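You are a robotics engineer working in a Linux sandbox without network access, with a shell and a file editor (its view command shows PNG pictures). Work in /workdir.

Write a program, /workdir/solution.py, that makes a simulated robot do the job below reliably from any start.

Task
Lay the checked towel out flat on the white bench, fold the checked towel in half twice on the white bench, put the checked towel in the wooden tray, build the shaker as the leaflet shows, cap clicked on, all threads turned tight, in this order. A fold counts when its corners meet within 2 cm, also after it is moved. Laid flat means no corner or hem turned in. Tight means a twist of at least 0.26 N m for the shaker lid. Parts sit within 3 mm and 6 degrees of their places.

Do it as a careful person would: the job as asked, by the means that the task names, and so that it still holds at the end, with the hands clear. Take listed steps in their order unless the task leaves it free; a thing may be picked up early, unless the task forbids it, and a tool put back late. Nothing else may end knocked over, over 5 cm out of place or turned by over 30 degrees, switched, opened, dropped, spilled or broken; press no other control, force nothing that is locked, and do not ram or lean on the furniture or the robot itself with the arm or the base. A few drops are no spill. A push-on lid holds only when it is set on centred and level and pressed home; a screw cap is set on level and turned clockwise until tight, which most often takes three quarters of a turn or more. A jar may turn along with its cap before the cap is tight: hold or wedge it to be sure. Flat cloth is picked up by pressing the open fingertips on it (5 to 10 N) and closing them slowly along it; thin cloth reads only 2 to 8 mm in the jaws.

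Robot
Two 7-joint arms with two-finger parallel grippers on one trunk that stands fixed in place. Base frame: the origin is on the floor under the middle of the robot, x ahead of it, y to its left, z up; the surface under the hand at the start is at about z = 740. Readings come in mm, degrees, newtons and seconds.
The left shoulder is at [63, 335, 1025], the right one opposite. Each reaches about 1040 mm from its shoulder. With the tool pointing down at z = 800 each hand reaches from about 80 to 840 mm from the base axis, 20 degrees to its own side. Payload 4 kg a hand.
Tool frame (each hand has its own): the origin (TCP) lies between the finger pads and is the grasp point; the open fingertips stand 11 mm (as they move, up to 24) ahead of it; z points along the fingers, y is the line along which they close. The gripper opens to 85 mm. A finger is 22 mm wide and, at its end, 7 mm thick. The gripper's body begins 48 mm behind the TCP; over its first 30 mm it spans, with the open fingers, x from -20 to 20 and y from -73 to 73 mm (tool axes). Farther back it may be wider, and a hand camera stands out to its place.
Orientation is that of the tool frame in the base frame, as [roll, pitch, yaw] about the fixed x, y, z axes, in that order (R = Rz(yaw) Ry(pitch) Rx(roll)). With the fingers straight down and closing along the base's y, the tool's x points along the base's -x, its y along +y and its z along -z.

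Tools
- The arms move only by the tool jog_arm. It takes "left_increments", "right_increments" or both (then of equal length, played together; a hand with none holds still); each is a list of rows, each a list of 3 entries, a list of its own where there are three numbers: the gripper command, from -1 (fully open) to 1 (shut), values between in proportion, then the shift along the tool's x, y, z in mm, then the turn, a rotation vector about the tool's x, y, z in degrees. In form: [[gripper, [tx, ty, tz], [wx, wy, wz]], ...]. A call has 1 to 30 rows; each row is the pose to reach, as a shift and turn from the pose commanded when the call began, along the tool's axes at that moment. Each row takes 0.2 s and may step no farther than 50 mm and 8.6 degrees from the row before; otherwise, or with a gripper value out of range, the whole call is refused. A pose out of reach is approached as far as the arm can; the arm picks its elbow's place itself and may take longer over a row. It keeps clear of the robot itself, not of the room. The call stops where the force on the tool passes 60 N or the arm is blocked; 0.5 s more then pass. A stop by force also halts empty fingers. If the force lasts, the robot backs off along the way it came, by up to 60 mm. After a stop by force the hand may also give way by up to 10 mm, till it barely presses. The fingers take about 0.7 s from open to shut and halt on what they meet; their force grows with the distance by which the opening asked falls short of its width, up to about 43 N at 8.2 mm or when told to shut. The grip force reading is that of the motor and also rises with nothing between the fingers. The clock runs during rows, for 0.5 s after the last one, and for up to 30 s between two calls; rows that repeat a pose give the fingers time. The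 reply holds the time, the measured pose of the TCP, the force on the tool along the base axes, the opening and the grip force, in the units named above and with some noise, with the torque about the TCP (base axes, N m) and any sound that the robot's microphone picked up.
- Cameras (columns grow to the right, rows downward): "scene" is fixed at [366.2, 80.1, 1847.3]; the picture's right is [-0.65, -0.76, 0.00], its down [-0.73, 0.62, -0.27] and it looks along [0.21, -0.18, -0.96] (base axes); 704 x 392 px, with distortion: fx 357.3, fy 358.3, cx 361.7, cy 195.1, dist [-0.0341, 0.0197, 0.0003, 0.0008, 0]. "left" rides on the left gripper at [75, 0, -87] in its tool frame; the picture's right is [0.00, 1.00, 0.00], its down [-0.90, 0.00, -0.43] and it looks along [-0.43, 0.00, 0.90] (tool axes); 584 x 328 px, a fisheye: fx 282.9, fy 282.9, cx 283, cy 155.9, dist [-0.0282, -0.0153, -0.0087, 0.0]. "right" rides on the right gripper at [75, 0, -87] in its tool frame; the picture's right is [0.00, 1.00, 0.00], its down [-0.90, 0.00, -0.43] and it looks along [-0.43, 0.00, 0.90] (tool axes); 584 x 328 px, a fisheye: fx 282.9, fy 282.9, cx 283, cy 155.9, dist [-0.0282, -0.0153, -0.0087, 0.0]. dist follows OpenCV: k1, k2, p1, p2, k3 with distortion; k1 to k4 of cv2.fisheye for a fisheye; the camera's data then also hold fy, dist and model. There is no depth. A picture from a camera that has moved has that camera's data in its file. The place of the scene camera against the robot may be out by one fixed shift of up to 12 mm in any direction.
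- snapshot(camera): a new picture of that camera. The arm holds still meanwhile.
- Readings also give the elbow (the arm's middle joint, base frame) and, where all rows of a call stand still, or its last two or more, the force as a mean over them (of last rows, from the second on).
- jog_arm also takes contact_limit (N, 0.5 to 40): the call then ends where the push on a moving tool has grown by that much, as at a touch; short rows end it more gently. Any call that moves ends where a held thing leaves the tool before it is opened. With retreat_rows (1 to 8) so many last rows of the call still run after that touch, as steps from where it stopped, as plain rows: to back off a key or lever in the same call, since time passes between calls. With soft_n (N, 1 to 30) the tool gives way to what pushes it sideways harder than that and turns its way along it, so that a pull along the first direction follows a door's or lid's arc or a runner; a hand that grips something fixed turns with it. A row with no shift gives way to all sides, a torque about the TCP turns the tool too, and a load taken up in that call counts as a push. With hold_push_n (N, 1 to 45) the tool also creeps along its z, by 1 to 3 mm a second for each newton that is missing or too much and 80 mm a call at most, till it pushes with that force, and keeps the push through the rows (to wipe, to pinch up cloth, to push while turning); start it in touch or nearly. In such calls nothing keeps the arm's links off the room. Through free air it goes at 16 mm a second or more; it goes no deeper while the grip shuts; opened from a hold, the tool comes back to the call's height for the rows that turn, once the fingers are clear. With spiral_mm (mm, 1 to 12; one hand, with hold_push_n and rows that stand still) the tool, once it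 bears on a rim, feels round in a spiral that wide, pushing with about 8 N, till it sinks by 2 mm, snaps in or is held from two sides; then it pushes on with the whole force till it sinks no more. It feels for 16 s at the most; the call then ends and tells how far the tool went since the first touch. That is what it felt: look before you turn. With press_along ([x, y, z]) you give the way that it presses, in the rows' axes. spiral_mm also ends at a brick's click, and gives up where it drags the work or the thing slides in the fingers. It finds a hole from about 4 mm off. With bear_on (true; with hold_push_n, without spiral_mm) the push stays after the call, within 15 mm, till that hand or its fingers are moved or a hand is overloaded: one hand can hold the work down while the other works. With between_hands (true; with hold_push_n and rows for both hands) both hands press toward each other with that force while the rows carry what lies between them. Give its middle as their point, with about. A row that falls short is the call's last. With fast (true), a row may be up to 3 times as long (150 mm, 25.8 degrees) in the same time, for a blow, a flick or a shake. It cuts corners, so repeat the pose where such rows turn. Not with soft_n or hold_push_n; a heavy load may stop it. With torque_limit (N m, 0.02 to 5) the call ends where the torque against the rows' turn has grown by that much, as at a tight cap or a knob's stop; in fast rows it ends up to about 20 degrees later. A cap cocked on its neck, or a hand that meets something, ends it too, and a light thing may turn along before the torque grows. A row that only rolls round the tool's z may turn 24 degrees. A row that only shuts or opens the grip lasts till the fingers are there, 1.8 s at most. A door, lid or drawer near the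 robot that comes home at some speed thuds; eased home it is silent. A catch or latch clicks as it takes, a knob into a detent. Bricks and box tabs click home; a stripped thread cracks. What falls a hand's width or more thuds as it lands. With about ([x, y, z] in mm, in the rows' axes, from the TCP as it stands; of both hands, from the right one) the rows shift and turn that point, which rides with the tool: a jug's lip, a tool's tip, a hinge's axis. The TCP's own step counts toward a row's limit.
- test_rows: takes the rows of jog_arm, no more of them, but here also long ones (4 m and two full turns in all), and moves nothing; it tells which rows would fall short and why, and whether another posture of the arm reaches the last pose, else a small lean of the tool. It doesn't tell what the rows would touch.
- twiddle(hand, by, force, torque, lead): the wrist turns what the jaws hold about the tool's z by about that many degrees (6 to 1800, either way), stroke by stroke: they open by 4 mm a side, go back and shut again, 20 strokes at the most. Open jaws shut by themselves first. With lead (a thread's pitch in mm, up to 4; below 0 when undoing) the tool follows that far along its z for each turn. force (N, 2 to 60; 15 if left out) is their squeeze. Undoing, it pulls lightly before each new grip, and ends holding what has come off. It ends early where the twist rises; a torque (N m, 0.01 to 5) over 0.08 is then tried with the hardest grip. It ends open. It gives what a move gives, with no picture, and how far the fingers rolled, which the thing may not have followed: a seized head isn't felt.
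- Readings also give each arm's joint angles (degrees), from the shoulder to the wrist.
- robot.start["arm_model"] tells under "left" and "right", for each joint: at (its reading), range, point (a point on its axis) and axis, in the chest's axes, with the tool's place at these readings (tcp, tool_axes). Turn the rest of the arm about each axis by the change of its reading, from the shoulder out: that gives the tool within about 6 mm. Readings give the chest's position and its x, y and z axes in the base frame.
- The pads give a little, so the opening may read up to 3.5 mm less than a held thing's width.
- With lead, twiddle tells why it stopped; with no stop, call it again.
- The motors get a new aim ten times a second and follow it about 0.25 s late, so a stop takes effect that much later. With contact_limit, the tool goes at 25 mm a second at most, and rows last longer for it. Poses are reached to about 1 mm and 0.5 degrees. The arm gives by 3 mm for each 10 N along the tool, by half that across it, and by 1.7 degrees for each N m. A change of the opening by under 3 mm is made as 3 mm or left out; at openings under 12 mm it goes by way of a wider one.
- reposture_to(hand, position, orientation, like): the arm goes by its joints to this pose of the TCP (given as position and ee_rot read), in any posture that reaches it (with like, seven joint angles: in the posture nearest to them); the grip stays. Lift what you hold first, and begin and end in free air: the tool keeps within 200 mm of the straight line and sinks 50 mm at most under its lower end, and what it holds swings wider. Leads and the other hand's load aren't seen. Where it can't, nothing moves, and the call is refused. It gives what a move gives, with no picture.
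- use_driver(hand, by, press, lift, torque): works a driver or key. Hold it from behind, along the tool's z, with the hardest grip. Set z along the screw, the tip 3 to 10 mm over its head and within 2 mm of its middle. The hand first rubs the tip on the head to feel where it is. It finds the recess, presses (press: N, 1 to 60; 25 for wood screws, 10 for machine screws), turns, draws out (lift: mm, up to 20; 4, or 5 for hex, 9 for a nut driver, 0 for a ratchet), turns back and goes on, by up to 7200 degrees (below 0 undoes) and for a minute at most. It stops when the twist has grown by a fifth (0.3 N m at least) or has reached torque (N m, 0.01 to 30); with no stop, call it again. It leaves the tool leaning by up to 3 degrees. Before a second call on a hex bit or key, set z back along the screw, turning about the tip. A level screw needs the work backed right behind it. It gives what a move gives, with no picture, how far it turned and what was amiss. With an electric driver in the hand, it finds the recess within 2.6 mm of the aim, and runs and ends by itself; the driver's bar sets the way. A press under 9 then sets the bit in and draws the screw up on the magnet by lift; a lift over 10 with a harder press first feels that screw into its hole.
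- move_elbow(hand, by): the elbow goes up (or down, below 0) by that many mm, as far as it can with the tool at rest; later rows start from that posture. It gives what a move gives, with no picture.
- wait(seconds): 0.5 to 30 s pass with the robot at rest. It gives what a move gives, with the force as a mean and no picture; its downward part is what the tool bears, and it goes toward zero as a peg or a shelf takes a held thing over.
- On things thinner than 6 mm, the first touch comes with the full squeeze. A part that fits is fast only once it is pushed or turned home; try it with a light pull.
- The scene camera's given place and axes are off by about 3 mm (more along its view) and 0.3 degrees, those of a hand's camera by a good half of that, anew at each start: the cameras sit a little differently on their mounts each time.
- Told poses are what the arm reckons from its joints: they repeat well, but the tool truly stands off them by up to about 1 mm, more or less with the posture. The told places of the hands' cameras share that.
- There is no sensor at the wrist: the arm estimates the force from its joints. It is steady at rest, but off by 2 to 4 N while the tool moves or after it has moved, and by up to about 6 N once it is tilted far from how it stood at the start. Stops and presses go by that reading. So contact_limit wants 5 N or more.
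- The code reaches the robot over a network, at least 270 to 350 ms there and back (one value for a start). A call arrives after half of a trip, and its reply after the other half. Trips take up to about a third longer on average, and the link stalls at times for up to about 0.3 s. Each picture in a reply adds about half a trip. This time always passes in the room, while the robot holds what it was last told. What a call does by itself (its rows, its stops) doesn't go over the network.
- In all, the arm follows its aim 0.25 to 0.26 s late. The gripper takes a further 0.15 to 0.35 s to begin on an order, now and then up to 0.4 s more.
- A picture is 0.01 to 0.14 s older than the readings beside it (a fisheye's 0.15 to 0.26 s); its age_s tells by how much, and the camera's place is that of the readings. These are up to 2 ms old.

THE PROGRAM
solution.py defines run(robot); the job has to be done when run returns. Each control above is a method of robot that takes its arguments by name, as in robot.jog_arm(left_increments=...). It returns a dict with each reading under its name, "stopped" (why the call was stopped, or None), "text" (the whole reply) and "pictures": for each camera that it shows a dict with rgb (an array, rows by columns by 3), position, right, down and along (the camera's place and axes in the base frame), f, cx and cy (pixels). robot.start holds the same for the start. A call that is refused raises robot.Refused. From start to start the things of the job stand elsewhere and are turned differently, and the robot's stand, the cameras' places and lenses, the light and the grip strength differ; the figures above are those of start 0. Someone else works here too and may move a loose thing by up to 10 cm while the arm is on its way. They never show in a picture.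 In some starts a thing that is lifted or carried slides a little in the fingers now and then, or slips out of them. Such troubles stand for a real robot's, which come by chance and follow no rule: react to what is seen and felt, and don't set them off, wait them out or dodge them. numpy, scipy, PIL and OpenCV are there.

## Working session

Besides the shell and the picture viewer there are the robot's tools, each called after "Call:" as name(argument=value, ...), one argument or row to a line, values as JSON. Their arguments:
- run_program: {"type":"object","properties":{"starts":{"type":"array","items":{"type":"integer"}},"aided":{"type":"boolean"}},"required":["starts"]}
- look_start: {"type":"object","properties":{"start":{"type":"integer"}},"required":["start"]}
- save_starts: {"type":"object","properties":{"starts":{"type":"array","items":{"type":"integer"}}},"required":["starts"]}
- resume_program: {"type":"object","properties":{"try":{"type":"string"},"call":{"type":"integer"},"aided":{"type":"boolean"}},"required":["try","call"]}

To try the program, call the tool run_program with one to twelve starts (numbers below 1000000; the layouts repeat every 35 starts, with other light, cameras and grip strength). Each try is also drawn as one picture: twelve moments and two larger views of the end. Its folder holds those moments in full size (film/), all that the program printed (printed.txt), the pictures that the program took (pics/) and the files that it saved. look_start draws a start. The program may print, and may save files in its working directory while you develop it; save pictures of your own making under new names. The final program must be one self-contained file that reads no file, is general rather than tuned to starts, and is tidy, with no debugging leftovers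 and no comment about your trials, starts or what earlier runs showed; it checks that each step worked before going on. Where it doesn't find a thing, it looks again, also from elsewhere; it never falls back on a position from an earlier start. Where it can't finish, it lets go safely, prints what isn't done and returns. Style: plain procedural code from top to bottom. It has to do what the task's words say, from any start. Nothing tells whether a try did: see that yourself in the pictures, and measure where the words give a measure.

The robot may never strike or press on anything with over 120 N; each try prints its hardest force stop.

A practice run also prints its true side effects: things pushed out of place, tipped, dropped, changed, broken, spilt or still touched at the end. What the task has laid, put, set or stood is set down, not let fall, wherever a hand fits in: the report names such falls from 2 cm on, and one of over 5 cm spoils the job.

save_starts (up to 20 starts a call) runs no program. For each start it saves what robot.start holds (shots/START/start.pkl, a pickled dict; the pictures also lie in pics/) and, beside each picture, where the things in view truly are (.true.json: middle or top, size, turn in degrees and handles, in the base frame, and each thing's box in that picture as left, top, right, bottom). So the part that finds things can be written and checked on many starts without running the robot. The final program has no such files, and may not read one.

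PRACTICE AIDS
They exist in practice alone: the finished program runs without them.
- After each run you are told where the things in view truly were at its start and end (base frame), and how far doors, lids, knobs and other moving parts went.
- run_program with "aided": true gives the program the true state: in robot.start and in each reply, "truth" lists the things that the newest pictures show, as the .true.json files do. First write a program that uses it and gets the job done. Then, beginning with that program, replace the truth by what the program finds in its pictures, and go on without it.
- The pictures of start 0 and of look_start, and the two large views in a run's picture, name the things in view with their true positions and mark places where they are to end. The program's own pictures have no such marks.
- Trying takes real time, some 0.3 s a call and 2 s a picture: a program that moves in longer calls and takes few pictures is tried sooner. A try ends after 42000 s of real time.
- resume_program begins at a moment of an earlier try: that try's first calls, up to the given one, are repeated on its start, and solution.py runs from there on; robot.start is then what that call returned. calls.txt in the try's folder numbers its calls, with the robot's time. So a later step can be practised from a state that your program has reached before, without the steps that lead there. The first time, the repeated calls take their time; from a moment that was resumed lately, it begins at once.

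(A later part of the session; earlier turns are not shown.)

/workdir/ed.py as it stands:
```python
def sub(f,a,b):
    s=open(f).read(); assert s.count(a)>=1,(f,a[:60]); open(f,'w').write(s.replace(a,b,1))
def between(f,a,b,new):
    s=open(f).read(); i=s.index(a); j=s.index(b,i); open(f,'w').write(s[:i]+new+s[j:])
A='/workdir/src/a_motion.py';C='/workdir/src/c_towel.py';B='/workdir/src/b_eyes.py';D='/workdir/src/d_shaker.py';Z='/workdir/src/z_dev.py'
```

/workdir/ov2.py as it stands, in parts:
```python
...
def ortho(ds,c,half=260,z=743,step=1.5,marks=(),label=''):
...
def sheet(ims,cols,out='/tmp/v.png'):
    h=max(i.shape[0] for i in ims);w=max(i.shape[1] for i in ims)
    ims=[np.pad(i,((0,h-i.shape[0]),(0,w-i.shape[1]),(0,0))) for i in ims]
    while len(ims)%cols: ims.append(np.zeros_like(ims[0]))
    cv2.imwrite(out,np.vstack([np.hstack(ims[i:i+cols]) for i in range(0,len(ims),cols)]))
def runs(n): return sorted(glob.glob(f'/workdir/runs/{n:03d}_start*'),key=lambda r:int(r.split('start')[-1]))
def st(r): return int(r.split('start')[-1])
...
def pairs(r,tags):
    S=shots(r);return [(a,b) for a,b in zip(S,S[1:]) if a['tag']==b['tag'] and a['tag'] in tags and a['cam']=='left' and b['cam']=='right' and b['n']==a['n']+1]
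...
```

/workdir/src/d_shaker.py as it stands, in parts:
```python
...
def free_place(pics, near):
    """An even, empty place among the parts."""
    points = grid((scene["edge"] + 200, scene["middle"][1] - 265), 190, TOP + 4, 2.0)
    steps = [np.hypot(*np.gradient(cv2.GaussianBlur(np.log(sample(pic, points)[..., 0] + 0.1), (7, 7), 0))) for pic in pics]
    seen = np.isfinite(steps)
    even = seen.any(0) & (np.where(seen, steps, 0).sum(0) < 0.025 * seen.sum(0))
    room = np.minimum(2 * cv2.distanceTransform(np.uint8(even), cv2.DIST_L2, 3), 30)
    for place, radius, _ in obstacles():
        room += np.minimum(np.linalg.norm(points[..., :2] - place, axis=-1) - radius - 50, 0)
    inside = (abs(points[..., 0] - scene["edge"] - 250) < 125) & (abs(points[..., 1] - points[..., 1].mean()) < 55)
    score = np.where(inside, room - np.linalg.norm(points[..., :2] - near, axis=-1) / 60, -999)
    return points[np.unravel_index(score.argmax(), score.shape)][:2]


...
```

View /tmp/v.png

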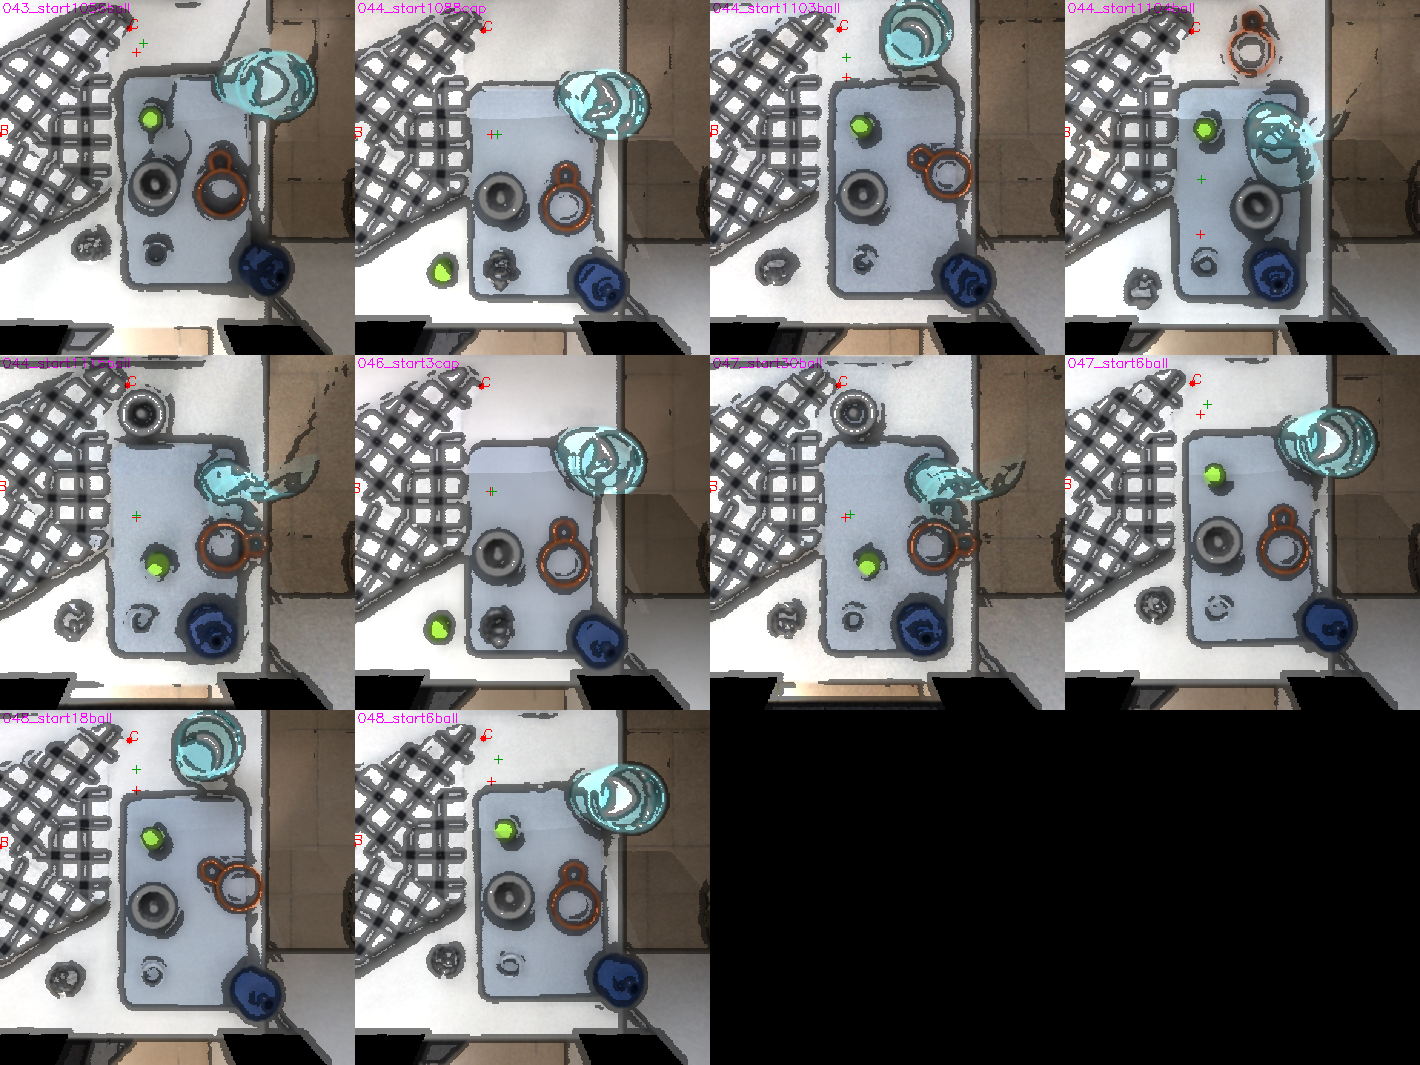

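```bash
cd /workdir; python3 - <<'E'
import sys;sys.path.insert(0,'/workdir')
from ed import *
sub(D,"cv2.DIST_L2, 3), 30)","cv2.DIST_L2, 3), 42)")
E
grep -v "AT \|LF \|TR " runs/048_start5/log.txt | cut -c1-230 | sed -n 1,75p; python3 - <<'E'
import sys;sys.path.insert(0,'/workdir')
from ov2 import *
ims=[]
for r in ('/workdir/runs/047_start5','/workdir/runs/048_start5'):
    for a,b in pairs(r,('start','l1','flat','tray','close ball',''))[-8:][:4]:
        ims.append(ortho([a,b],(600,-150),300,743,1.7,(),r[-10:]+' '+str(a['n'])))
sheet(ims,4)
E
```

```text
    >> variant 5 {}
    >> STEP laying the towel flat 0.0
1 t 1.9 r [416.0, -349.8, 1108.5] [180, 0, -180] F [0.0, -0.8, -0.7] gap 85.3 0.0 q [113, -14, 103, 90, 13, 87, 170] el [108, -411, 1435] spread_towel/find_scene 
    !! right hand out of reach, approached as far as the arm can: row 1
2 t 4.8 l [429.8, 199.9, 1079.8] [180, 0, -120] F [-0.4, -0.9, -0.1] gap 85.3 0.1 q [16, 11, -4, 88, 1, 81, 100] el [140, 312, 1437] find_scene/swing 
3 snap left 85.3 
   TW  3 [[397, -7, 744], [636, -179, 743], [773, -348, 741], [538, -153, 742]] 0.57 762.0
4 t 11.8 r [544.0, -263.0, 1000.3] [-180, -25, 90] F [-1.4, 1.1, 0.1] gap 85.3 0.0 q [-11, 28, -5, 84, -23, 73, 104] el [253, -373, 1396] hover/swing 
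5 t 13.8 l [544.3, 67.3, 1000.9] [-180, -25, -90] F [0.5, -1.5, -0.1] gap 85.3 0.0 q [14, 30, -2, 81, -26, 65, 85] el [262, 285, 1391] hover/glide 
5 t 13.8 r [543.1, -262.6, 1000.4] [-180, -25, 90] F [-1.0, 0.9, 0.1] gap 85.3 0.0 q [-11, 28, -6, 84, -23, 73, 104] el [252, -373, 1397] hover/glide 
6 snap left 85.3 start
   TW start 6 [[397, -7, 744], [636, -179, 743], [773, -348, 741], [538, -153, 742]] 0.57 762.0
7 snap right 85.3 start
   TW start 7 [[397, -7, 744], [636, -179, 743], [773, -348, 741], [538, -153, 742]] 0.57 762.0
8 t 16.4 l [576.8, 25.8, 999.9] [180, -25, -90] F [-0.9, -0.8, 0.3] gap 85.3 0.1 q [17, 35, -2, 71, -25, 67, 80] el [294, 262, 1368] hover/glide 
8 t 16.4 r [578.0, -304.8, 998.6] [180, -25, 90] F [0.1, 2.0, 1.3] gap 85.3 0.1 q [-15, 33, -5, 75, -23, 77, 107] el [281, -393, 1377] hover/glide 
9 snap left 85.3 start
   TW start 9 [[397, -7, 744], [636, -179, 743], [773, -348, 741], [538, -153, 742]] 0.57 762.0
10 snap right 85.3 start
   TW start 10 [[397, -7, 744], [636, -179, 743], [773, -348, 741], [538, -153, 742]] 0.57 762.0
    >> scene [ 587. -147.] 377.7 [821, 845] (array([548.96046982, 137.49256285]), np.float64(1.5))
    >> seen strainer [ 553. -370.] 2.1
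    >> seen ball [ 375. -217.] 1.3
    >> seen ring [ 576. -416.] 0.7
    >> seen lid [ 488. -432.] 0.1
    >> seen cap [ 831. -248.] 0.0
    >> seen bottle (array([ 643.5691484 , -450.65524523,  817.        ]), 0, 0)
11 t 21.4 l [576.4, 125.8, 1000.3] [-180, -25, -90] F [-0.4, -1.3, -1.0] gap 85.3 0.0 q [8, 32, 0, 77, -27, 70, 91] el [282, 306, 1381] spread_towel/make_room 
12 t 27.6 r [538.2, -369.3, 1010.4] [-180, 0, 0] F [0.3, 1.1, 0.3] gap 85.3 0.1 q [-4, 25, 2, 81, -1, 74, 6] el [236, -348, 1406] fly/swing 
13 t 28.6 r [537.1, -369.1, 1010.1] [-180, 0, 0] F [0.5, 0.5, 0.6] gap 85.3 0.1 q [-4, 25, 2, 81, -1, 74, 6] el [236, -348, 1407] survey/fly 
14 snap right 85.3 survey
   TW survey 14 [[397, -7, 744], [636, -179, 743], [773, -348, 741], [538, -153, 742]] 0.57 762.0
15 t 31.1 r [667.8, -409.6, 1009.3] [-180, -20, 0] F [0.1, 0.4, 1.1] gap 85.3 0.0 q [-9, 30, 0, 77, -4, 54, 11] el [265, -367, 1390] fly/swing 
16 t 32.1 r [667.6, -409.4, 1011.1] [180, -20, 0] F [0.4, 0.3, 1.1] gap 85.3 0.0 q [-9, 29, 0, 78, -4, 53, 11] el [262, -367, 1392] survey/fly 
17 snap right 85.3 survey
   TW survey 17 [[397, -7, 744], [636, -179, 743], [773, -348, 741], [538, -153, 742]] 0.57 762.0
    >> seen strainer [ 559. -364.] 2.3
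    >> seen ball [ 475. -365.] 1.8
    >> seen ring [ 544. -450.] 2.9
    >> seen lid [ 459. -450.] 1.9
    >> seen cap [ 782. -431.] 2.0
    >> seen bottle (array([ 648.07101088, -445.18731335,  817.        ]), 0, 0)
18 t 36.2 r [667.5, -409.4, 1011.1] [180, -20, 0] F [0.5, 0.2, 1.3] gap 85.3 0.0 q [-9, 29, 0, 78, -4, 53, 11] el [262, -367, 1392] make_room/rise 
    >> nudge 21
19 t 38.0 l [547.8, 197.7, 890.0] [-180, 0, -88] F [0.5, -2.2, -1.1] gap 85.3 0.1 q [20, 35, 9, 88, -6, 57, 79] el [288, 250, 1369] spread_towel/nudge_tray 
20 t 40.2 l [546.7, 197.1, 766.7] [180, 0, -88] F [-1.2, -0.1, 1.5] gap 85.3 0.1 q [20, 46, 8, 94, -8, 40, 80] el [347, 233, 1317] spread_towel/nudge_tray 
21 t 43.2 l [546.4, 250.8, 766.9] [-180, 0, -88] F [-1.1, -2.6, -0.3] gap 85.3 0.1 q [13, 45, 6, 97, -7, 39, 86] el [351, 268, 1322] spread_towel/nudge_tray 
22 t 44.8 l [546.8, 239.7, 886.6] [-180, 0, -89] F [-2.1, -0.5, -1.4] gap 85.3 0.0 q [16, 34, 9, 91, -6, 56, 83] el [288, 271, 1374] spread_towel/nudge_tray 
23 t 47.1 l [548.5, 107.7, 1020.4] [180, 0, -90] F [-0.8, -0.1, -0.6] gap 85.3 0.1 q [24, 33, -1, 66, 0, 81, 65] el [270, 244, 1379] look_at_tray/swing 
24 snap left 85.3 tray
   TW tray 24 [[397, -7, 744], [636, -179, 743], [773, -348, 741], [538, -153, 742]] 0.57 762.0
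    >> tray (array([552.96046982, 162.25052611]), np.float64(1.5))
    >> leaflet {'left': np.float64(-9.151539235028622), 'right': np.float64(5.801785061648843)}
25 t 53.7 r [586.9, -311.1, 999.8] [-180, -25, 90] F [0.5, 1.0, 1.3] gap 85.3 0.1 q [-12, 34, 1, 72, -25, 80, 108] el [292, -384, 1372] hover/swing 
26 t 55.4 l [586.7, 17.8, 1000.2] [-180, -25, -90] F [-2.0, -1.2, -1.3] gap 85.3 0.1 q [13, 38, -11, 67, -18, 67, 75] el [311, 276, 1358] hover/glide 
26 t 55.4 r [586.7, -312.0, 1000.3] [-180, -25, 90] F [0.9, 1.1, 1.0] gap 85.3 0.1 q [-12, 34, 0, 72, -25, 80, 108] el [292, -385, 1371] hover/glide 
27 snap left 85.3 tray
   TW tray 27 [[397, -7, 744], [636, -179, 743], [773, -348, 741], [538, -153, 742]] 0.57 762.0
28 snap right 85.3 tray
   TW tray 28 [[397, -7, 744], [636, -179, 743], [773, -348, 741], [538, -153, 742]] 0.57 762.0
    >> foot [821, 845]
    >> tilts {'left': 0, 'right': 0}
29 t 58.5 l [639.2, -20.2, 820.2] [-180, 0, -90] F [0.1, 0.0, -0.6] gap 50.3 0.0 q [32, 63, 2, 43, -1, 74, 59] el [382, 139, 1217] pinch/glide 
29 t 58.5 r [665.0, -307.3, 819.7] [-180, 0, 90] F [-0.4, 2.2, -0.8] gap 50.3 0.0 q [7, 52, 11, 68, -10, 61, 94] el [391, -293, 1283] pinch/glide 
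30 t 60.3 l [637.4, -20.7, 768.7] [-180, 0, -90] F [-2.0, -0.8, -0.7] gap 50.3 0.1 q [32, 66, 1, 46, -1, 68, 60] el [390, 134, 1197] shake_out/pinch 
30 t 60.3 r [664.8, -306.6, 769.7] [180, 0, 90] F [0.4, 1.6, -0.6] gap 50.3 0.1 q [7, 56, 10, 70, -10, 55, 94] el [407, -293, 1259] shake_out/pinch 
31 t 65.0 l [637.5, -22.3, 766.0] [-180, 0, -90] F [-1.9, -1.3, 6.6] gap 13.3 0.8 q [32, 66, 1, 46, -1, 67, 60] el [391, 134, 1196] pinch/bear 
31 t 65.0 r [665.7, -306.6, 766.0] [180, 0, 90] F [0.1, 1.7, 6.8] gap 13.3 2.5 q [7, 56, 10, 70, -10, 54, 95] el [409, -295, 1258] pinch/bear 
32 t 67.4 l [637.9, -22.1, 765.9] [-180, 0, -90] F [-0.6, -1.5, 2.8] gap 2.7 25.3 q [32, 66, 1, 46, -1, 68, 60] el [391, 134, 1194] pinch/clamp 
32 t 67.4 r [665.6, -306.5, 766.0] [180, 0, 90] F [1.7, 1.6, 2.2] gap 2.4 25.2 q [7, 56, 10, 70, -10, 54, 94] el [408, -292, 1259] pinch/clamp 
33 t 71.2 l [604.5, -20.4, 1051.0] [-178, -1, -90] F [-0.7, -1.3, -0.1] gap 2.7 25.0 q [33, 52, 0, 24, 0, 102, 57] el [342, 156, 1283] lay_back/sweep 
33 t 71.2 r [606.4, -303.6, 1087.7] [-180, 0, 90] F [0.8, 0.6, -0.6] gap 2.4 24.6 q [7, 34, 11, 52, -6, 95, 91] el [295, -305, 1373] lay_back/sweep 
34 t 74.0 l [738.0, -11.7, 1033.4] [-161, -10, -92] F [0.1, -1.9, 0.1] gap 2.7 24.9 q [26, 53, 0, 30, 0, 76, 63] el [362, 186, 1280] lay_back/sweep 
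34 t 74.0 r [741.0, -297.8, 1069.0] [170, -1, 90] F [0.0, 2.9, -1.1] gap 2.4 25.3 q [4, 50, 10, 25, -8, 95, 89] el [383, -310, 1294] lay_back/sweep 
35 t 78.4 l [490.7, -17.5, 797.6] [-180, 0, -90] F [-0.5, -1.7, -0.1] gap 2.7 24.6 q [38, 48, 0, 82, 0, 50, 51] el [306, 141, 1308] lay_back/sweep 
```

View /tmp/v.png

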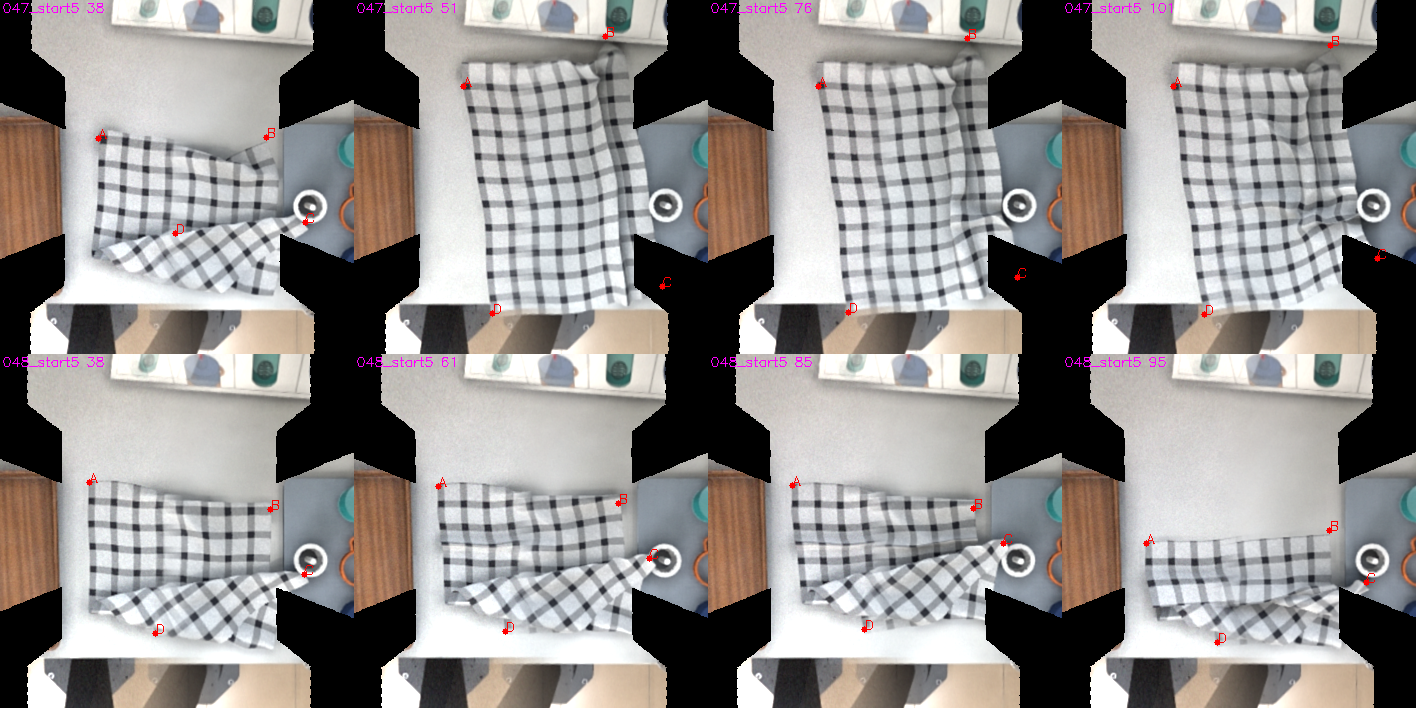

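```bash
cd /workdir; grep -v "AT \|LF \|TR " runs/048_start5/log.txt | cut -c1-200 | sed -n 76,135p | sed 's/ q \[.*el \[[^]]*\]//'; python3 /tmp/n12.py 44
```

```text
35 t 78.4 r [456.1, -298.4, 822.3] [180, 0, 90] F [0.0, 0.0, -0.1] gap 2.4 24.9 lay_back/sweep 
36 t 81.4 l [490.4, -17.3, 877.8] [-180, 0, -90] F [-1.2, -1.9, -0.9] gap 44.9 0.1 lay_back/let_go 
36 t 81.4 r [456.1, -298.7, 903.7] [180, 0, 90] F [0.0, 1.2, -0.8] gap 45.2 0.0 lay_back/let_go 
37 t 83.2 l [593.5, 27.4, 999.9] [-180, -25, -90] F [-0.9, -1.2, 0.2] gap 84.7 0.1 hover/glide 
37 t 83.2 r [592.4, -302.6, 998.3] [180, -25, 90] F [-0.7, 1.0, 0.1] gap 85.3 0.0 hover/glide 
38 snap left 84.7 l1
   TW l1 38 [[683, -1, 742], [637, -309, 741], [526, -366, 767], [425, -114, 741]] 0.54 771.0
39 snap right 85.3 l1
   TW l1 39 [[683, -1, 742], [637, -309, 741], [526, -366, 767], [425, -114, 741]] 0.54 771.0
    >> rows [8 8 8 6 4 1 0 0 0 0 0] [12 14 12 10 22 38 36 34]
    >> tilts {'left': 0, 'right': 0}
40 t 86.1 l [571.7, -21.2, 821.5] [180, 0, -94] F [-0.3, -1.8, -0.9] gap 45.6 0.0 pinch/glide 
40 t 86.1 r [553.5, -284.9, 822.3] [-180, 0, 86] F [0.1, -0.4, -0.1] gap 45.9 0.0 pinch/glide 
41 t 87.9 l [573.1, -19.5, 769.0] [-180, 0, -94] F [-0.2, -0.6, -0.7] gap 45.6 0.1 pinch_row/pinch 
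41 t 87.9 r [553.0, -284.6, 769.0] [180, 0, 85] F [1.6, 0.5, 0.5] gap 45.9 0.1 pinch_row/pinch 
42 t 92.1 l [574.6, -20.9, 765.8] [-180, 0, -94] F [-0.9, -1.7, 6.6] gap 12.9 0.9 pinch/bear 
42 t 92.1 r [553.3, -284.2, 767.0] [180, 0, 86] F [-0.5, 1.8, 7.5] gap 12.9 0.8 pinch/bear 
43 t 94.9 l [573.9, -20.0, 766.0] [-180, 0, -94] F [-1.3, -2.4, 3.2] gap 2.4 24.3 pinch/clamp 
43 t 94.9 r [553.1, -284.2, 767.3] [180, 0, 86] F [1.3, 1.1, 2.6] gap 0.0 14.8 pinch/clamp 
44 t 96.8 r [553.4, -283.9, 767.6] [180, 0, 86] F [0.7, 0.5, 0.5] gap 0.0 20.7 pinch/clamp 
45 t 98.6 r [553.2, -284.2, 767.0] [180, 0, 86] F [0.6, 0.5, 0.3] gap 52.4 0.0 pinch_row/pinch 
46 t 100.4 r [553.2, -284.2, 768.2] [180, 0, 86] F [0.6, 1.0, -0.1] gap 52.4 0.1 pinch_row/pinch 
47 t 103.8 r [553.0, -284.6, 767.1] [180, 0, 86] F [-1.3, -0.6, 6.9] gap 13.9 2.0 pinch/bear 
48 t 106.8 r [553.9, -284.9, 767.3] [180, 0, 86] F [1.8, -0.3, 2.2] gap 0.0 20.0 pinch/clamp 
49 t 108.9 r [553.1, -285.0, 767.0] [-180, 0, 86] F [-0.3, -0.9, -0.1] gap 58.5 0.1 pinch_row/pinch 
50 t 110.7 r [553.1, -285.0, 766.9] [-180, 0, 86] F [-0.4, -0.9, -0.1] gap 58.5 0.0 pinch_row/pinch 
51 t 114.3 r [553.6, -283.9, 766.9] [180, 0, 86] F [-2.1, 0.4, 7.8] gap 13.6 1.2 pinch/bear 
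52 t 116.3 r [553.8, -284.1, 766.9] [180, 0, 86] F [-0.2, 2.1, 3.3] gap 0.0 14.6 pinch/clamp 
53 t 118.2 r [553.6, -284.0, 767.4] [180, 0, 86] F [-0.2, 1.5, 1.0] gap 0.0 20.3 pinch/clamp 
54 t 120.2 r [553.7, -284.0, 767.1] [180, 0, 86] F [-0.2, 1.6, 1.1] gap 64.3 0.0 pinch_row/pinch 
    !! flat step failed
55 t 121.3 l [573.8, -19.9, 766.0] [-180, 0, -94] F [-1.2, -2.1, 3.5] gap 2.4 24.3 lay_flat/let_go_safely 
56 t 122.9 r [553.7, -284.0, 767.1] [180, 0, 86] F [-0.2, 1.5, 1.1] gap 85.3 0.0 let_go_safely/jaws 
57 t 124.7 r [553.3, -284.1, 868.1] [180, 0, 86] F [0.0, 1.7, -0.4] gap 85.3 0.0 lay_flat/let_go_safely 
58 t 126.3 l [573.6, -19.7, 765.6] [-180, 0, -94] F [-0.6, -1.6, 3.1] gap 27.5 0.0 let_go_safely/jaws 
59 t 128.1 l [573.4, -19.5, 863.4] [-180, 0, -94] F [-0.4, -0.9, -1.4] gap 27.5 0.2 lay_flat/let_go_safely 
60 t 129.7 l [592.1, 26.2, 1000.1] [180, -25, -90] F [0.2, -1.7, 0.0] gap 85.3 0.0 hover/glide 
60 t 129.7 r [593.7, -304.1, 999.2] [-180, -25, 90] F [-1.1, 0.1, 0.0] gap 85.3 0.1 hover/glide 
61 snap left 85.3 l1
   TW l1 61 [[676, 7, 743], [647, -299, 741], [554, -352, 783], [430, -107, 741]] 0.53 783.0
62 snap right 85.3 l1
   TW l1 62 [[676, 7, 743], [647, -299, 741], [554, -352, 783], [430, -107, 741]] 0.53 783.0
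    >> rows [5 7 6 4 0 0 0 0 0 0 0] [42 42 42 42 34 42 40  8]
    >> tilts {'left': 0, 'right': 0}
63 t 132.6 l [583.8, 28.6, 821.4] [180, 0, -93] F [-0.6, -2.6, -1.9] gap 46.2 0.0 pinch/glide 
63 t 132.6 r [587.2, -255.3, 821.9] [-180, 0, 87] F [-1.6, 0.0, 0.4] gap 46.2 0.0 pinch/glide 
64 t 134.4 l [583.8, 28.4, 768.9] [-180, 0, -93] F [-1.6, -0.2, -0.5] gap 46.2 0.0 pinch_row/pinch 
64 t 134.4 r [588.1, -257.4, 769.3] [-180, 0, 87] F [-0.6, -0.6, 1.0] gap 46.2 0.0 pinch_row/pinch 
65 t 140.0 l [583.7, 27.2, 764.1] [-180, 0, -93] F [-2.1, -0.3, 8.1] gap 11.9 1.7 pinch/bear 
65 t 140.0 r [589.1, -256.7, 765.7] [180, 0, 87] F [-1.4, -0.6, 7.1] gap 12.9 0.4 pinch/bear 
66 t 142.4 l [583.0, 27.8, 764.0] [-180, 0, -93] F [-2.1, -0.8, 2.9] gap 0.0 20.3 pinch/clamp 
66 t 142.4 r [588.3, -257.0, 765.4] [180, 0, 87] F [-1.9, -0.5, 4.1] gap 2.4 22.4 pinch/clamp 
67 t 144.2 l [583.4, 28.5, 762.5] [-180, 0, -93] F [-0.5, -0.9, 0.5] gap 52.4 0.0 pinch_row/pinch 
68 t 146.1 l [583.2, 28.8, 768.9] [180, 0, -93] F [-0.3, -1.1, -1.1] gap 52.4 0.1 pinch_row/pinch 
69 t 149.3 l [583.4, 28.3, 763.7] [-180, 0, -93] F [-0.2, -1.6, -0.3] gap 29.6 0.1 pinch/bear stopped in row 8 (left hand): the held thing left the to
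70 t 150.9 l [583.2, 28.2, 766.0] [-180, 0, -93] F [-0.8, -0.8, -1.5] gap 12.9 0.1 pinch/bear 
71 t 152.7 l [583.0, 28.2, 768.8] [-180, 0, -93] F [-1.2, -0.2, -1.7] gap 0.0 18.3 pinch/clamp 
72 t 154.1 l [583.8, 29.2, 769.9] [-180, 0, -93] F [-1.3, -0.2, -1.9] gap 0.0 20.3 pinch/clamp 
73 t 156.1 l [583.8, 29.1, 770.1] [-180, 0, -93] F [-1.4, -0.2, -1.8] gap 58.1 0.1 pinch_row/pinch 
74 t 158.0 l [583.2, 28.5, 766.3] [-180, 0, -93] F [-0.5, -0.3, -0.9] gap 58.1 0.1 pinch_row/pinch 
044 1087 e380 l1 34 36 36 | FLAT AD 450 BC 445 AB 305 CD 314 z 9,1 1.0 top 15 gapR -3 gapL -16 26 28 36 34 34 8 18 18
044 1088 e382 l1 32 32 32 | FLAT AD 442 BC 455 AB 302 CD 314 z 6,1 0.99 top 19 gapR -9 gapL 8 22 18 14 20 34 36 22 26
044 1094 e281 l1 34 32 34 | FLAT AD 452 BC 433 AB 312 CD 316 z 7,1 1.0 top 19 gapR 18 gapL -5 14 22 32 32 36 38 30 20
044 1098 e282 l1 34 34 34 | FLAT AD 452 BC 454 AB 310 CD 315 z 6,3 1.0 top 12 gapR -6 gapL 28 28 32 34 32 36 8 26 30
044 1101 e331 l1 34 36 36 | FLAT AD 451 BC 456 AB 307 CD 315 z 1,1 1.0 top 9 gapR -8 gapL -1 26 8 38 36 30 32 24 26
044 1102 e231 l1 34 34 32 | FLAT AD 456 BC 425 AB 305 CD 313 z 1,1 0.98 top 19 gapR 17 gapL -15 16 8 12 14 32 38 36 30 | l1 12 10 12 | FLAT AD 445 BC 402 AB 308 CD 314 z 3,9 0.95 top 32 gapR 33 gapL 22 8 8 10 10 16
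044 1103 e381 l1 34 34 34 | FLAT AD 442 BC 449 AB 312 CD 314 z 7,1 0.99 top 10 gapR 11 gapL -4 28 32 32 36 36 8 32 32
044 1104 e333 l1 32 34 32 | FLAT AD 454 BC 453 AB 309 CD 315 z 1,1 1.0 top 10 gapR -7 gapL 28 26 30 32 30 36 36 28 26
044 1107 e333 l1 32 34 34 | FLAT AD 458 BC 449 AB 294 CD 316 z 1,17 1.0 top 20 gapR -8 gapL 1 26 18 18 16 8 36 30 32 | l1 32 34 34 | FLAT AD 457 BC 453 AB 302 CD 316 z 1,17 1.0 top 17 gapR -2 gapL 2 32 32 32 30 36 
044 1114 e379 l1 32 34 34 | FLAT AD 454 BC 455 AB 311 CD 315 z 4,1 1.0 top 9 gapR -7 gapL 20 28 32 34 32 34 8 32 30
044 1115 e231 l1 34 34 34 | FLAT AD 454 BC 454 AB 310 CD 314 z 1,1 1.0 top 11 gapR -8 gapL -5 28 34 36 34 34 34 30 26
044 1119 e380 l1 32 34 36 | FLAT AD 454 BC 456 AB 310 CD 312 z 7,2 1.0 top 9 gapR -8 gapL -16 30 32 34 32 34 36 32 22
045 0    e331 l1 34 34 34 | FLAT AD 441 BC 454 AB 303 CD 316 z 6,2 1.0 top 18 gapR 0 gapL 36 28 32 32 30 30 10 14 18 | FLAT AD 436 BC 454 AB 308 CD 316 z 9,3 0.99 top 21 gapR -9 gapL 43 26 30 32 32 32 30 18 8 | FLA
045 1    e382 l1 34 34 34 | FLAT AD 447 BC 451 AB 307 CD 314 z 1,1 0.98 top 8 gapR 30 gapL 0 32 32 34 34 34 8 30 30 | FLAT AD 447 BC 447 AB 304 CD 314 z 1,1 0.98 top 7 gapR 34 gapL 1 30 32 34 32 32 30 32 30 | FLAT 
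045 14   e279 l1 34 34 34 | FLAT AD 455 BC 458 AB 309 CD 315 z 1,1 1.0 top 8 gapR 6 gapL 5 32 34 34 34 34 8 30 30 | FLAT AD 458 BC 459 AB 308 CD 315 z 3,1 1.0 top 5 gapR 9 gapL 1 32 34 34 34 32 36 34 32 | FLAT AD 4
045 17   e228 l1 32 34 34 | FLAT AD 458 BC 458 AB 309 CD 314 z 1,1 1.0 top 5 gapR -6 gapL 10 32 34 36 32 34 36 32 32 | FLAT AD 455 BC 437 AB 312 CD 314 z 1,2 1.0 top 21 gapR 9 gapL 16 18 30 36 34 32 34 30 32 | FLAT
045 2    e382 l1 32 32 34 | FLAT AD 457 BC 458 AB 309 CD 315 z 1,1 1.0 top 6 gapR -5 gapL 6 30 32 34 32 36 8 32 32 | FLAT AD 459 BC 452 AB 308 CD 315 z 1,3 1.0 top 9 gapR -2 gapL 4 26 32 34 32 34 36 28 30
045 20   e230 l1 34 34 34 | FLAT AD 443 BC 453 AB 309 CD 314 z 4,1 1.0 top 10 gapR -3 gapL 12 32 34 36 34 34 8 30 22 | FLAT AD 448 BC 455 AB 309 CD 314 z 3,1 1.0 top 8 gapR -6 gapL 7 32 34 34 32 34 36 32 32 | FLAT 
045 21   e328 l1 34 36 36 | FLAT AD 456 BC 459 AB 308 CD 315 z 2,1 1.0 top 6 gapR -5 gapL 40 32 36 36 36 32 34 34 32 | FLAT AD 454 BC 457 AB 307 CD 315 z 4,1 1.0 top 7 gapR -4 gapL 45 30 36 38 36 32 34 32 32 | FLAT
045 22   e329 l1 34 34 34 | FLAT AD 458 BC 456 AB 310 CD 313 z 1,1 1.0 top 7 gapR 14 gapL 15 30 34 34 34 34 36 34 34
045 23   e330 l1 34 34 34 | FLAT AD 459 BC 454 AB 306 CD 314 z 3,6 1.0 top 13 gapR -5 gapL 3 28 30 32 30 36 38 32 34
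045 27   e381 l1 34 36 36 | FLAT AD 455 BC 456 AB 308 CD 315 z 1,1 1.0 top 7 gapR -2 gapL 7 32 36 38 36 32 34 32 30
045 28   e330 l1 32 36 34 | FLAT AD 451 BC 455 AB 308 CD 315 z 2,1 1.0 top 8 gapR -1 gapL 20 30 32 34 32 36 36 32 24 | FLAT AD 456 BC 458 AB 305 CD 315 z 7,1 1.0 top 7 gapR -6 gapL 14 32 34 34 32 34 36 34 34 | FLAT
045 9    e282 l1 34 34 34 | FLAT AD 447 BC 453 AB 310 CD 313 z 1,1 1.0 top 7 gapR 6 gapL -3 32 34 34 34 34 36 32 32 | FLAT AD 447 BC 452 AB 309 CD 314 z 1,1 1.0 top 6 gapR 10 gapL 1 32 34 36 34 34 36 34 32 | FLAT A
046 0    e331 l1 32 36 34 | FLAT AD 454 BC 456 AB 309 CD 316 z 1,1 1.0 top 9 gapR -2 gapL 35 30 32 32 30 36 38 30 30
046 14   e279 l1 34 34 36 | FLAT AD 459 BC 450 AB 300 CD 315 z 1,5 1.0 top 15 gapR 18 gapL 4 26 32 36 34 34 36 32 32
046 17   e228 l1 32 36 36 | FLAT AD 451 BC 452 AB 308 CD 314 z 1,1 1.0 top 10 gapR 0 gapL 22 26 34 36 34 32 32 30 30 | l1 32 34 36 | FLAT AD 457 BC 456 AB 309 CD 315 z 1,1 1.0 top 6 gapR -3 gapL 16 30 34 36 34 32 3
046 2    e382 l1 34 34 34 | FLAT AD 455 BC 457 AB 310 CD 316 z 1,1 1.0 top 9 gapR -3 gapL 10 30 32 32 32 36 36 28 30
046 20   e230 l1 32 34 34 | FLAT AD 453 BC 458 AB 310 CD 313 z 3,1 1.0 top 9 gapR -1 gapL 0 32 34 34 34 34 36 32 30
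046 22   e329 l1 34 34 34 | FLAT AD 459 BC 457 AB 310 CD 314 z 1,1 1.0 top 6 gapR 15 gapL 16 32 34 34 34 34 36 34 32
046 23   e330 l1 34 34 34 | FLAT AD 454 BC 456 AB 308 CD 315 z 3,1 1.0 top 9 gapR 4 gapL 13 30 32 32 30 36 38 30 32 | l1 32 32 34 | FLAT AD 454 BC 458 AB 309 CD 316 z 3,1 1.0 top 10 gapR 3 gapL 14 30 32 32 30 36 36
046 27   e381 l1 34 34 34 | FLAT AD 456 BC 458 AB 310 CD 312 z 1,1 1.0 top 8 gapR -2 gapL 10 32 36 36 34 32 34 32 30 | l1 32 34 36 | FLAT AD 459 BC 457 AB 308 CD 312 z 1,1 1.0 top 9 gapR 0 gapL 7 32 36 36 34 34 34 
046 28   e330 l1 34 34 34 | FLAT AD 459 BC 445 AB 307 CD 314 z 1,5 1.0 top 13 gapR -10 gapL 14 22 32 32 32 36 36 34 32
046 3    e383 l1 32 36 36 | FLAT AD 455 BC 455 AB 306 CD 314 z 6,1 1.0 top 6 gapR 0 gapL 19 30 36 36 34 32 34 32 34
046 33   e379 l1 34 34 34 | FLAT AD 456 BC 457 AB 309 CD 315 z 1,1 1.0 top 8 gapR 0 gapL -1 30 32 34 34 34 38 30 32
046 9    e281 l1 34 34 34 | FLAT AD 449 BC 453 AB 308 CD 315 z 2,1 0.99 top 8 gapR 11 gapL 5 32 34 34 34 34 36 32 30 | l1 32 34 36 | FLAT AD 449 BC 454 AB 307 CD 314 z 3,1 0.99 top 10 gapR 10 gapL 5 34 34 34 34 34 
047 1    e383 l1 34 36 34 | FLAT AD 452 BC 452 AB 309 CD 315 z 1,1 1.0 top 6 gapR 23 gapL 1 32 34 34 32 34 38 32 32
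047 10   e278 l1 34 34 34 | FLAT AD 443 BC 455 AB 310 CD 313 z 2,1 1.0 top 9 gapR 22 gapL 6 32 34 34 32 34 36 30 30
047 11   e282 l1 32 34 34 | FLAT AD 452 BC 455 AB 309 CD 315 z 3,1 1.0 top 10 gapR 7 gapL -8 30 34 34 34 34 36 30 28
047 12   e330 l1 32 8 8 | FLAT AD 405 BC 453 AB 302 CD 314 z 1,1 0.97 top 19 gapR 13 gapL 42 26 32 32 30 24 10 10 8 | l1 28 32 32 | FLAT AD 446 BC 454 AB 305 CD 315 z 1,1 1.0 top 8 gapR 10 gapL 1 16 32 32 32 34 36 
047 13   e281 l1 34 34 34 | FLAT AD 456 BC 457 AB 309 CD 314 z 5,1 1.0 top 8 gapR 0 gapL 26 30 34 34 36 34 36 30 34
047 27   e381 l1 34 34 36 | FLAT AD 454 BC 459 AB 309 CD 314 z 5,1 1.0 top 7 gapR -2 gapL 14 32 36 36 38 34 34 32 32
047 30   e232 l1 34 34 34 | FLAT AD 453 BC 458 AB 310 CD 314 z 2,1 1.0 top 8 gapR -1 gapL 5 30 34 34 32 34 36 32 30
047 4    e332 l1 34 36 34 | FLAT AD 452 BC 451 AB 308 CD 315 z 1,1 0.99 top 7 gapR 2 gapL 34 30 36 36 36 32 34 32 32
047 5    e378 l1 8 8 8 | FLAT AD 389 BC 436 AB 256 CD 294 z 1,1 0.83 top 42 gapR -18 gapL 91 8 10 38 38 42 42 8 8 | l1 8 16 36 | l1 42 14 24 | l1 34 30 8 | FLAT AD 422 BC 454 AB 306 CD 314 z 1,6 0.97 top 20 gapR -1
047 6    e329 l1 34 34 30 | FLAT AD 442 BC 451 AB 297 CD 316 z 5,1 0.99 top 20 gapR -12 gapL 45 24 34 32 24 18 18 16 26 | l1 30 34 34 | FLAT AD 449 BC 449 AB 307 CD 316 z 1,1 1.0 top 10 gapR -19 gapL 40 24 32 34 32
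047 7    e331 l1 34 36 36 | FLAT AD 456 BC 457 AB 309 CD 314 z 1,1 1.0 top 7 gapR 0 gapL 10 32 36 36 36 32 34 30 32
047 8    e379 l1 32 34 34 | FLAT AD 421 BC 425 AB 302 CD 314 z 1,15 0.95 top 15 gapR 30 gapL 5 30 34 34 34 34 36 32 30
048 0    e329 l1 32 34 34 | FLAT AD 452 BC 458 AB 308 CD 314 z 1,1 1.0 top 9 gapR -2 gapL 38 30 32 34 32 34 36 30 30
048 1    e382 l1 34 34 34 | l1 34 34 32 | FLAT AD 431 BC 449 AB 310 CD 309 z 1,1 0.98 top 6 gapR 29 gapL 2 32 34 34 32 34 38 34 32
048 12   e330 l1 34 34 8 | l1 34 34 34 | FLAT AD 456 BC 448 AB 300 CD 315 z 1,8 1.0 top 17 gapR 19 gapL 0 28 32 34 32 34 34 34 32
048 13   e281 l1 32 34 36 | FLAT AD 459 BC 458 AB 309 CD 315 z 1,1 1.0 top 6 gapR -1 gapL 24 30 34 34 34 34 34 32 32
048 18   e382 l1 32 34 34 | FLAT AD 445 BC 450 AB 311 CD 314 z 1,1 0.97 top 6 gapR 15 gapL 2 30 32 34 32 36 38 34 34
048 20   e230 l1 34 36 34 | l1 34 34 34 | FLAT AD 456 BC 457 AB 309 CD 315 z 1,1 1.0 top 6 gapR 1 gapL 2 30 34 34 34 34 36 32 32
048 24   e283 l1 34 34 34 | FLAT AD 451 BC 454 AB 311 CD 313 z 2,1 1.0 top 9 gapR 15 gapL 6 30 32 34 34 34 36 30 30
048 34   e379 l1 34 34 34 | FLAT AD 444 BC 455 AB 310 CD 315 z 1,1 0.99 top 8 gapR 6 gapL 4 30 32 32 32 36 38 30 30
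048 5    e378 l1 12 14 12 | l1 42 42 42 | FLAT AD 274 BC 89 AB 309 CD 281 z 3,1 0.51 top 43 gapR 182 gapL 168 8 10 8 10 22 32 36 34 | l1 None | l1 42 38 24 | l1 42 42 26 | FLAT AD 137 BC 212 AB 312 CD 316 z 1,1 0.6
048 6    e329 l1 34 34 32 | FLAT AD 448 BC 454 AB 310 CD 313 z 1,1 0.99 top 7 gapR -1 gapL 40 30 34 34 34 34 36 34 32
048 8    e379 l1 34 34 34 | FLAT AD 448 BC 455 AB 308 CD 314 z 3,1 1.0 top 9 gapR 16 gapL 7 32 32 34 32 34 36 30 30
048 9    e281 l1 34 36 36 | l1 34 34 36 | FLAT AD 438 BC 442 AB 307 CD 315 z 1,2 0.96 top 9 gapR 11 gapL 2 30 34 36 34 34 36 34 32
```

```bash
cd /workdir; for r in $(ls -d runs/0[34]*_start* | sort); do s=${r##*start}; l=$((s%35)); if [ -f $r/log.txt ] && [ ${r:5:3} -ge 036 ]; then echo "$l ${r:5} $(grep -m1 '>> rows' $r/log.txt | cut -c12-) $(grep -m1 'TW l1' $r/log.txt | cut -c12-)"; fi; done | sort -n | awk '{print}' | grep -v "\[3[0-9] 3[0-9] 3[0-9] 3[0-9] 3[0-9] 3[0-9] 3[0-9] 3[0-9]\]" | cut -c1-200; echo; for r in $(ls -d runs/0*_start*); do s=${r##*start}; [ $((s%35)) = 5 ] && echo $r; done
```

```text
1 042_start1  
2 043_start1052  [8 8 8 8 7 1 0 0 0 0 0] [34 34 32 30 36 40 36 34]  [[647, -43, 741], [654, -355, 741], [468, -400, 778], [483, -194, 741]] 0.6 778.0
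4 047_start4  [8 8 8 8 3 3 0 0 0 0 0] [34 36 34 30 18 34 34 34]  [[643, 60, 741], [650, -239, 744], [464, -305, 752], [478, -90, 741]] 0.58 769.0
5 043_start1055  [8 8 8 8 6 2 0 0 0 0 0] [34  8  8  8 20 24 36 34]  [[674, 8, 741], [683, -287, 741], [488, -355, 751], [402, -109, 741]] 0.53 785.0
5 047_start5  [6 8 8 7 4 1 0 0 0 0 0] [ 8  8  8  8 16 20 18 16]  [[665, -16, 741], [668, -302, 741], [522, -369, 757], [504, -147, 741]] 0.54 766.0
5 048_start5  [8 8 8 6 4 1 0 0 0 0 0] [12 14 12 10 22 38 36 34]  [[683, -1, 742], [637, -309, 741], [526, -366, 767], [425, -114, 741]] 0.54 771.0
6 043_start1056  [6 8 8 8 7 1 0 0 0 0 0] [34 28  8  8 14 16 14 32]  [[644, 57, 741], [648, -232, 741], [455, -311, 749], [377, -62, 741]] 0.56 765.0
6 047_start6  [8 8 8 8 5 1 0 0 0 0 0] [34 34 30 12 14 14 14 16]  [[638, 46, 741], [649, -249, 741], [452, -305, 749], [443, -88, 741]] 0.55 779.0
12 037_start12  [7 8 8 8 4 2 0 0 0 0 0] [32 34  8  8 16 16 14 18]  [[633, 54, 741], [652, -239, 741], [456, -305, 749], [450, -86, 741]] 0.52 785.0
12 047_start12  [6 8 8 8 5 2 0 0 0 0 0] [32  8  8  8 10 14 14 16]  [[634, 54, 741], [653, -239, 741], [461, -306, 749], [464, -79, 741]] 0.57 765.0
12 048_start12  [7 8 8 8 6 2 0 0 0 0 0] [34 34  8  8  8 12 16 18]  [[642, 50, 744], [648, -242, 741], [460, -306, 751], [483, -92, 741]] 0.56 767.0
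15 040_start1030  [8 8 8 7 1 0 0 0 0 0 0] [22 28 18 20 44 44 44 44]  [[689, -7, 741], [685, -287, 741], [500, -361, 749], [518, -142, 741]] 0.56 765.0
16 039_start1031  [8 8 8 8 5 3 0 0 0 0 0] [32 34 30 28 38 40 36 34]  [[642, 11, 742], [650, -297, 741], [459, -358, 751], [476, -140, 741]] 0.58 766.0
17 038_start17  
17 042_start17  
17 044_start1102  [8 8 8 8 4 2 0 0 0 0 0] [34 34 32 30 38 40 36 34]  [[539, -35, 741], [550, -346, 741], [359, -402, 752], [323, -176, 742]] 0.55 778.0
19 037_start1034  
19 039_start1034  
20 037_start20  
22 040_start1037  [8 8 8 8 7 4 2 0 0 0 0] [34 34 22 12  8 16 16 32]  [[643, 35, 741], [652, -262, 741], [462, -329, 741], [377, -87, 741]] 0.57 771.0
25 040_start1040  [8 8 8 8 4 1 0 0 0 0 0] [34 34 34 16  8 36 36 34]  [[680, 8, 741], [681, -290, 741], [495, -359, 757], [515, -143, 741]] 0.57 767.0
26 043_start1076  [8 8 8 8 2 0 0 0 0 0 0] [34 34 32 20 18 36 36 34]  [[675, 4, 741], [679, -295, 741], [546, -346, 755], [480, -138, 741]] 0.54 784.0
31 037_start1046  
33 037_start1048  

runs/018_start5
runs/020_start5
runs/022_start5
runs/023_start5
runs/024_start5
runs/035_start1020
runs/043_start1055
runs/047_start5
runs/048_start5
```

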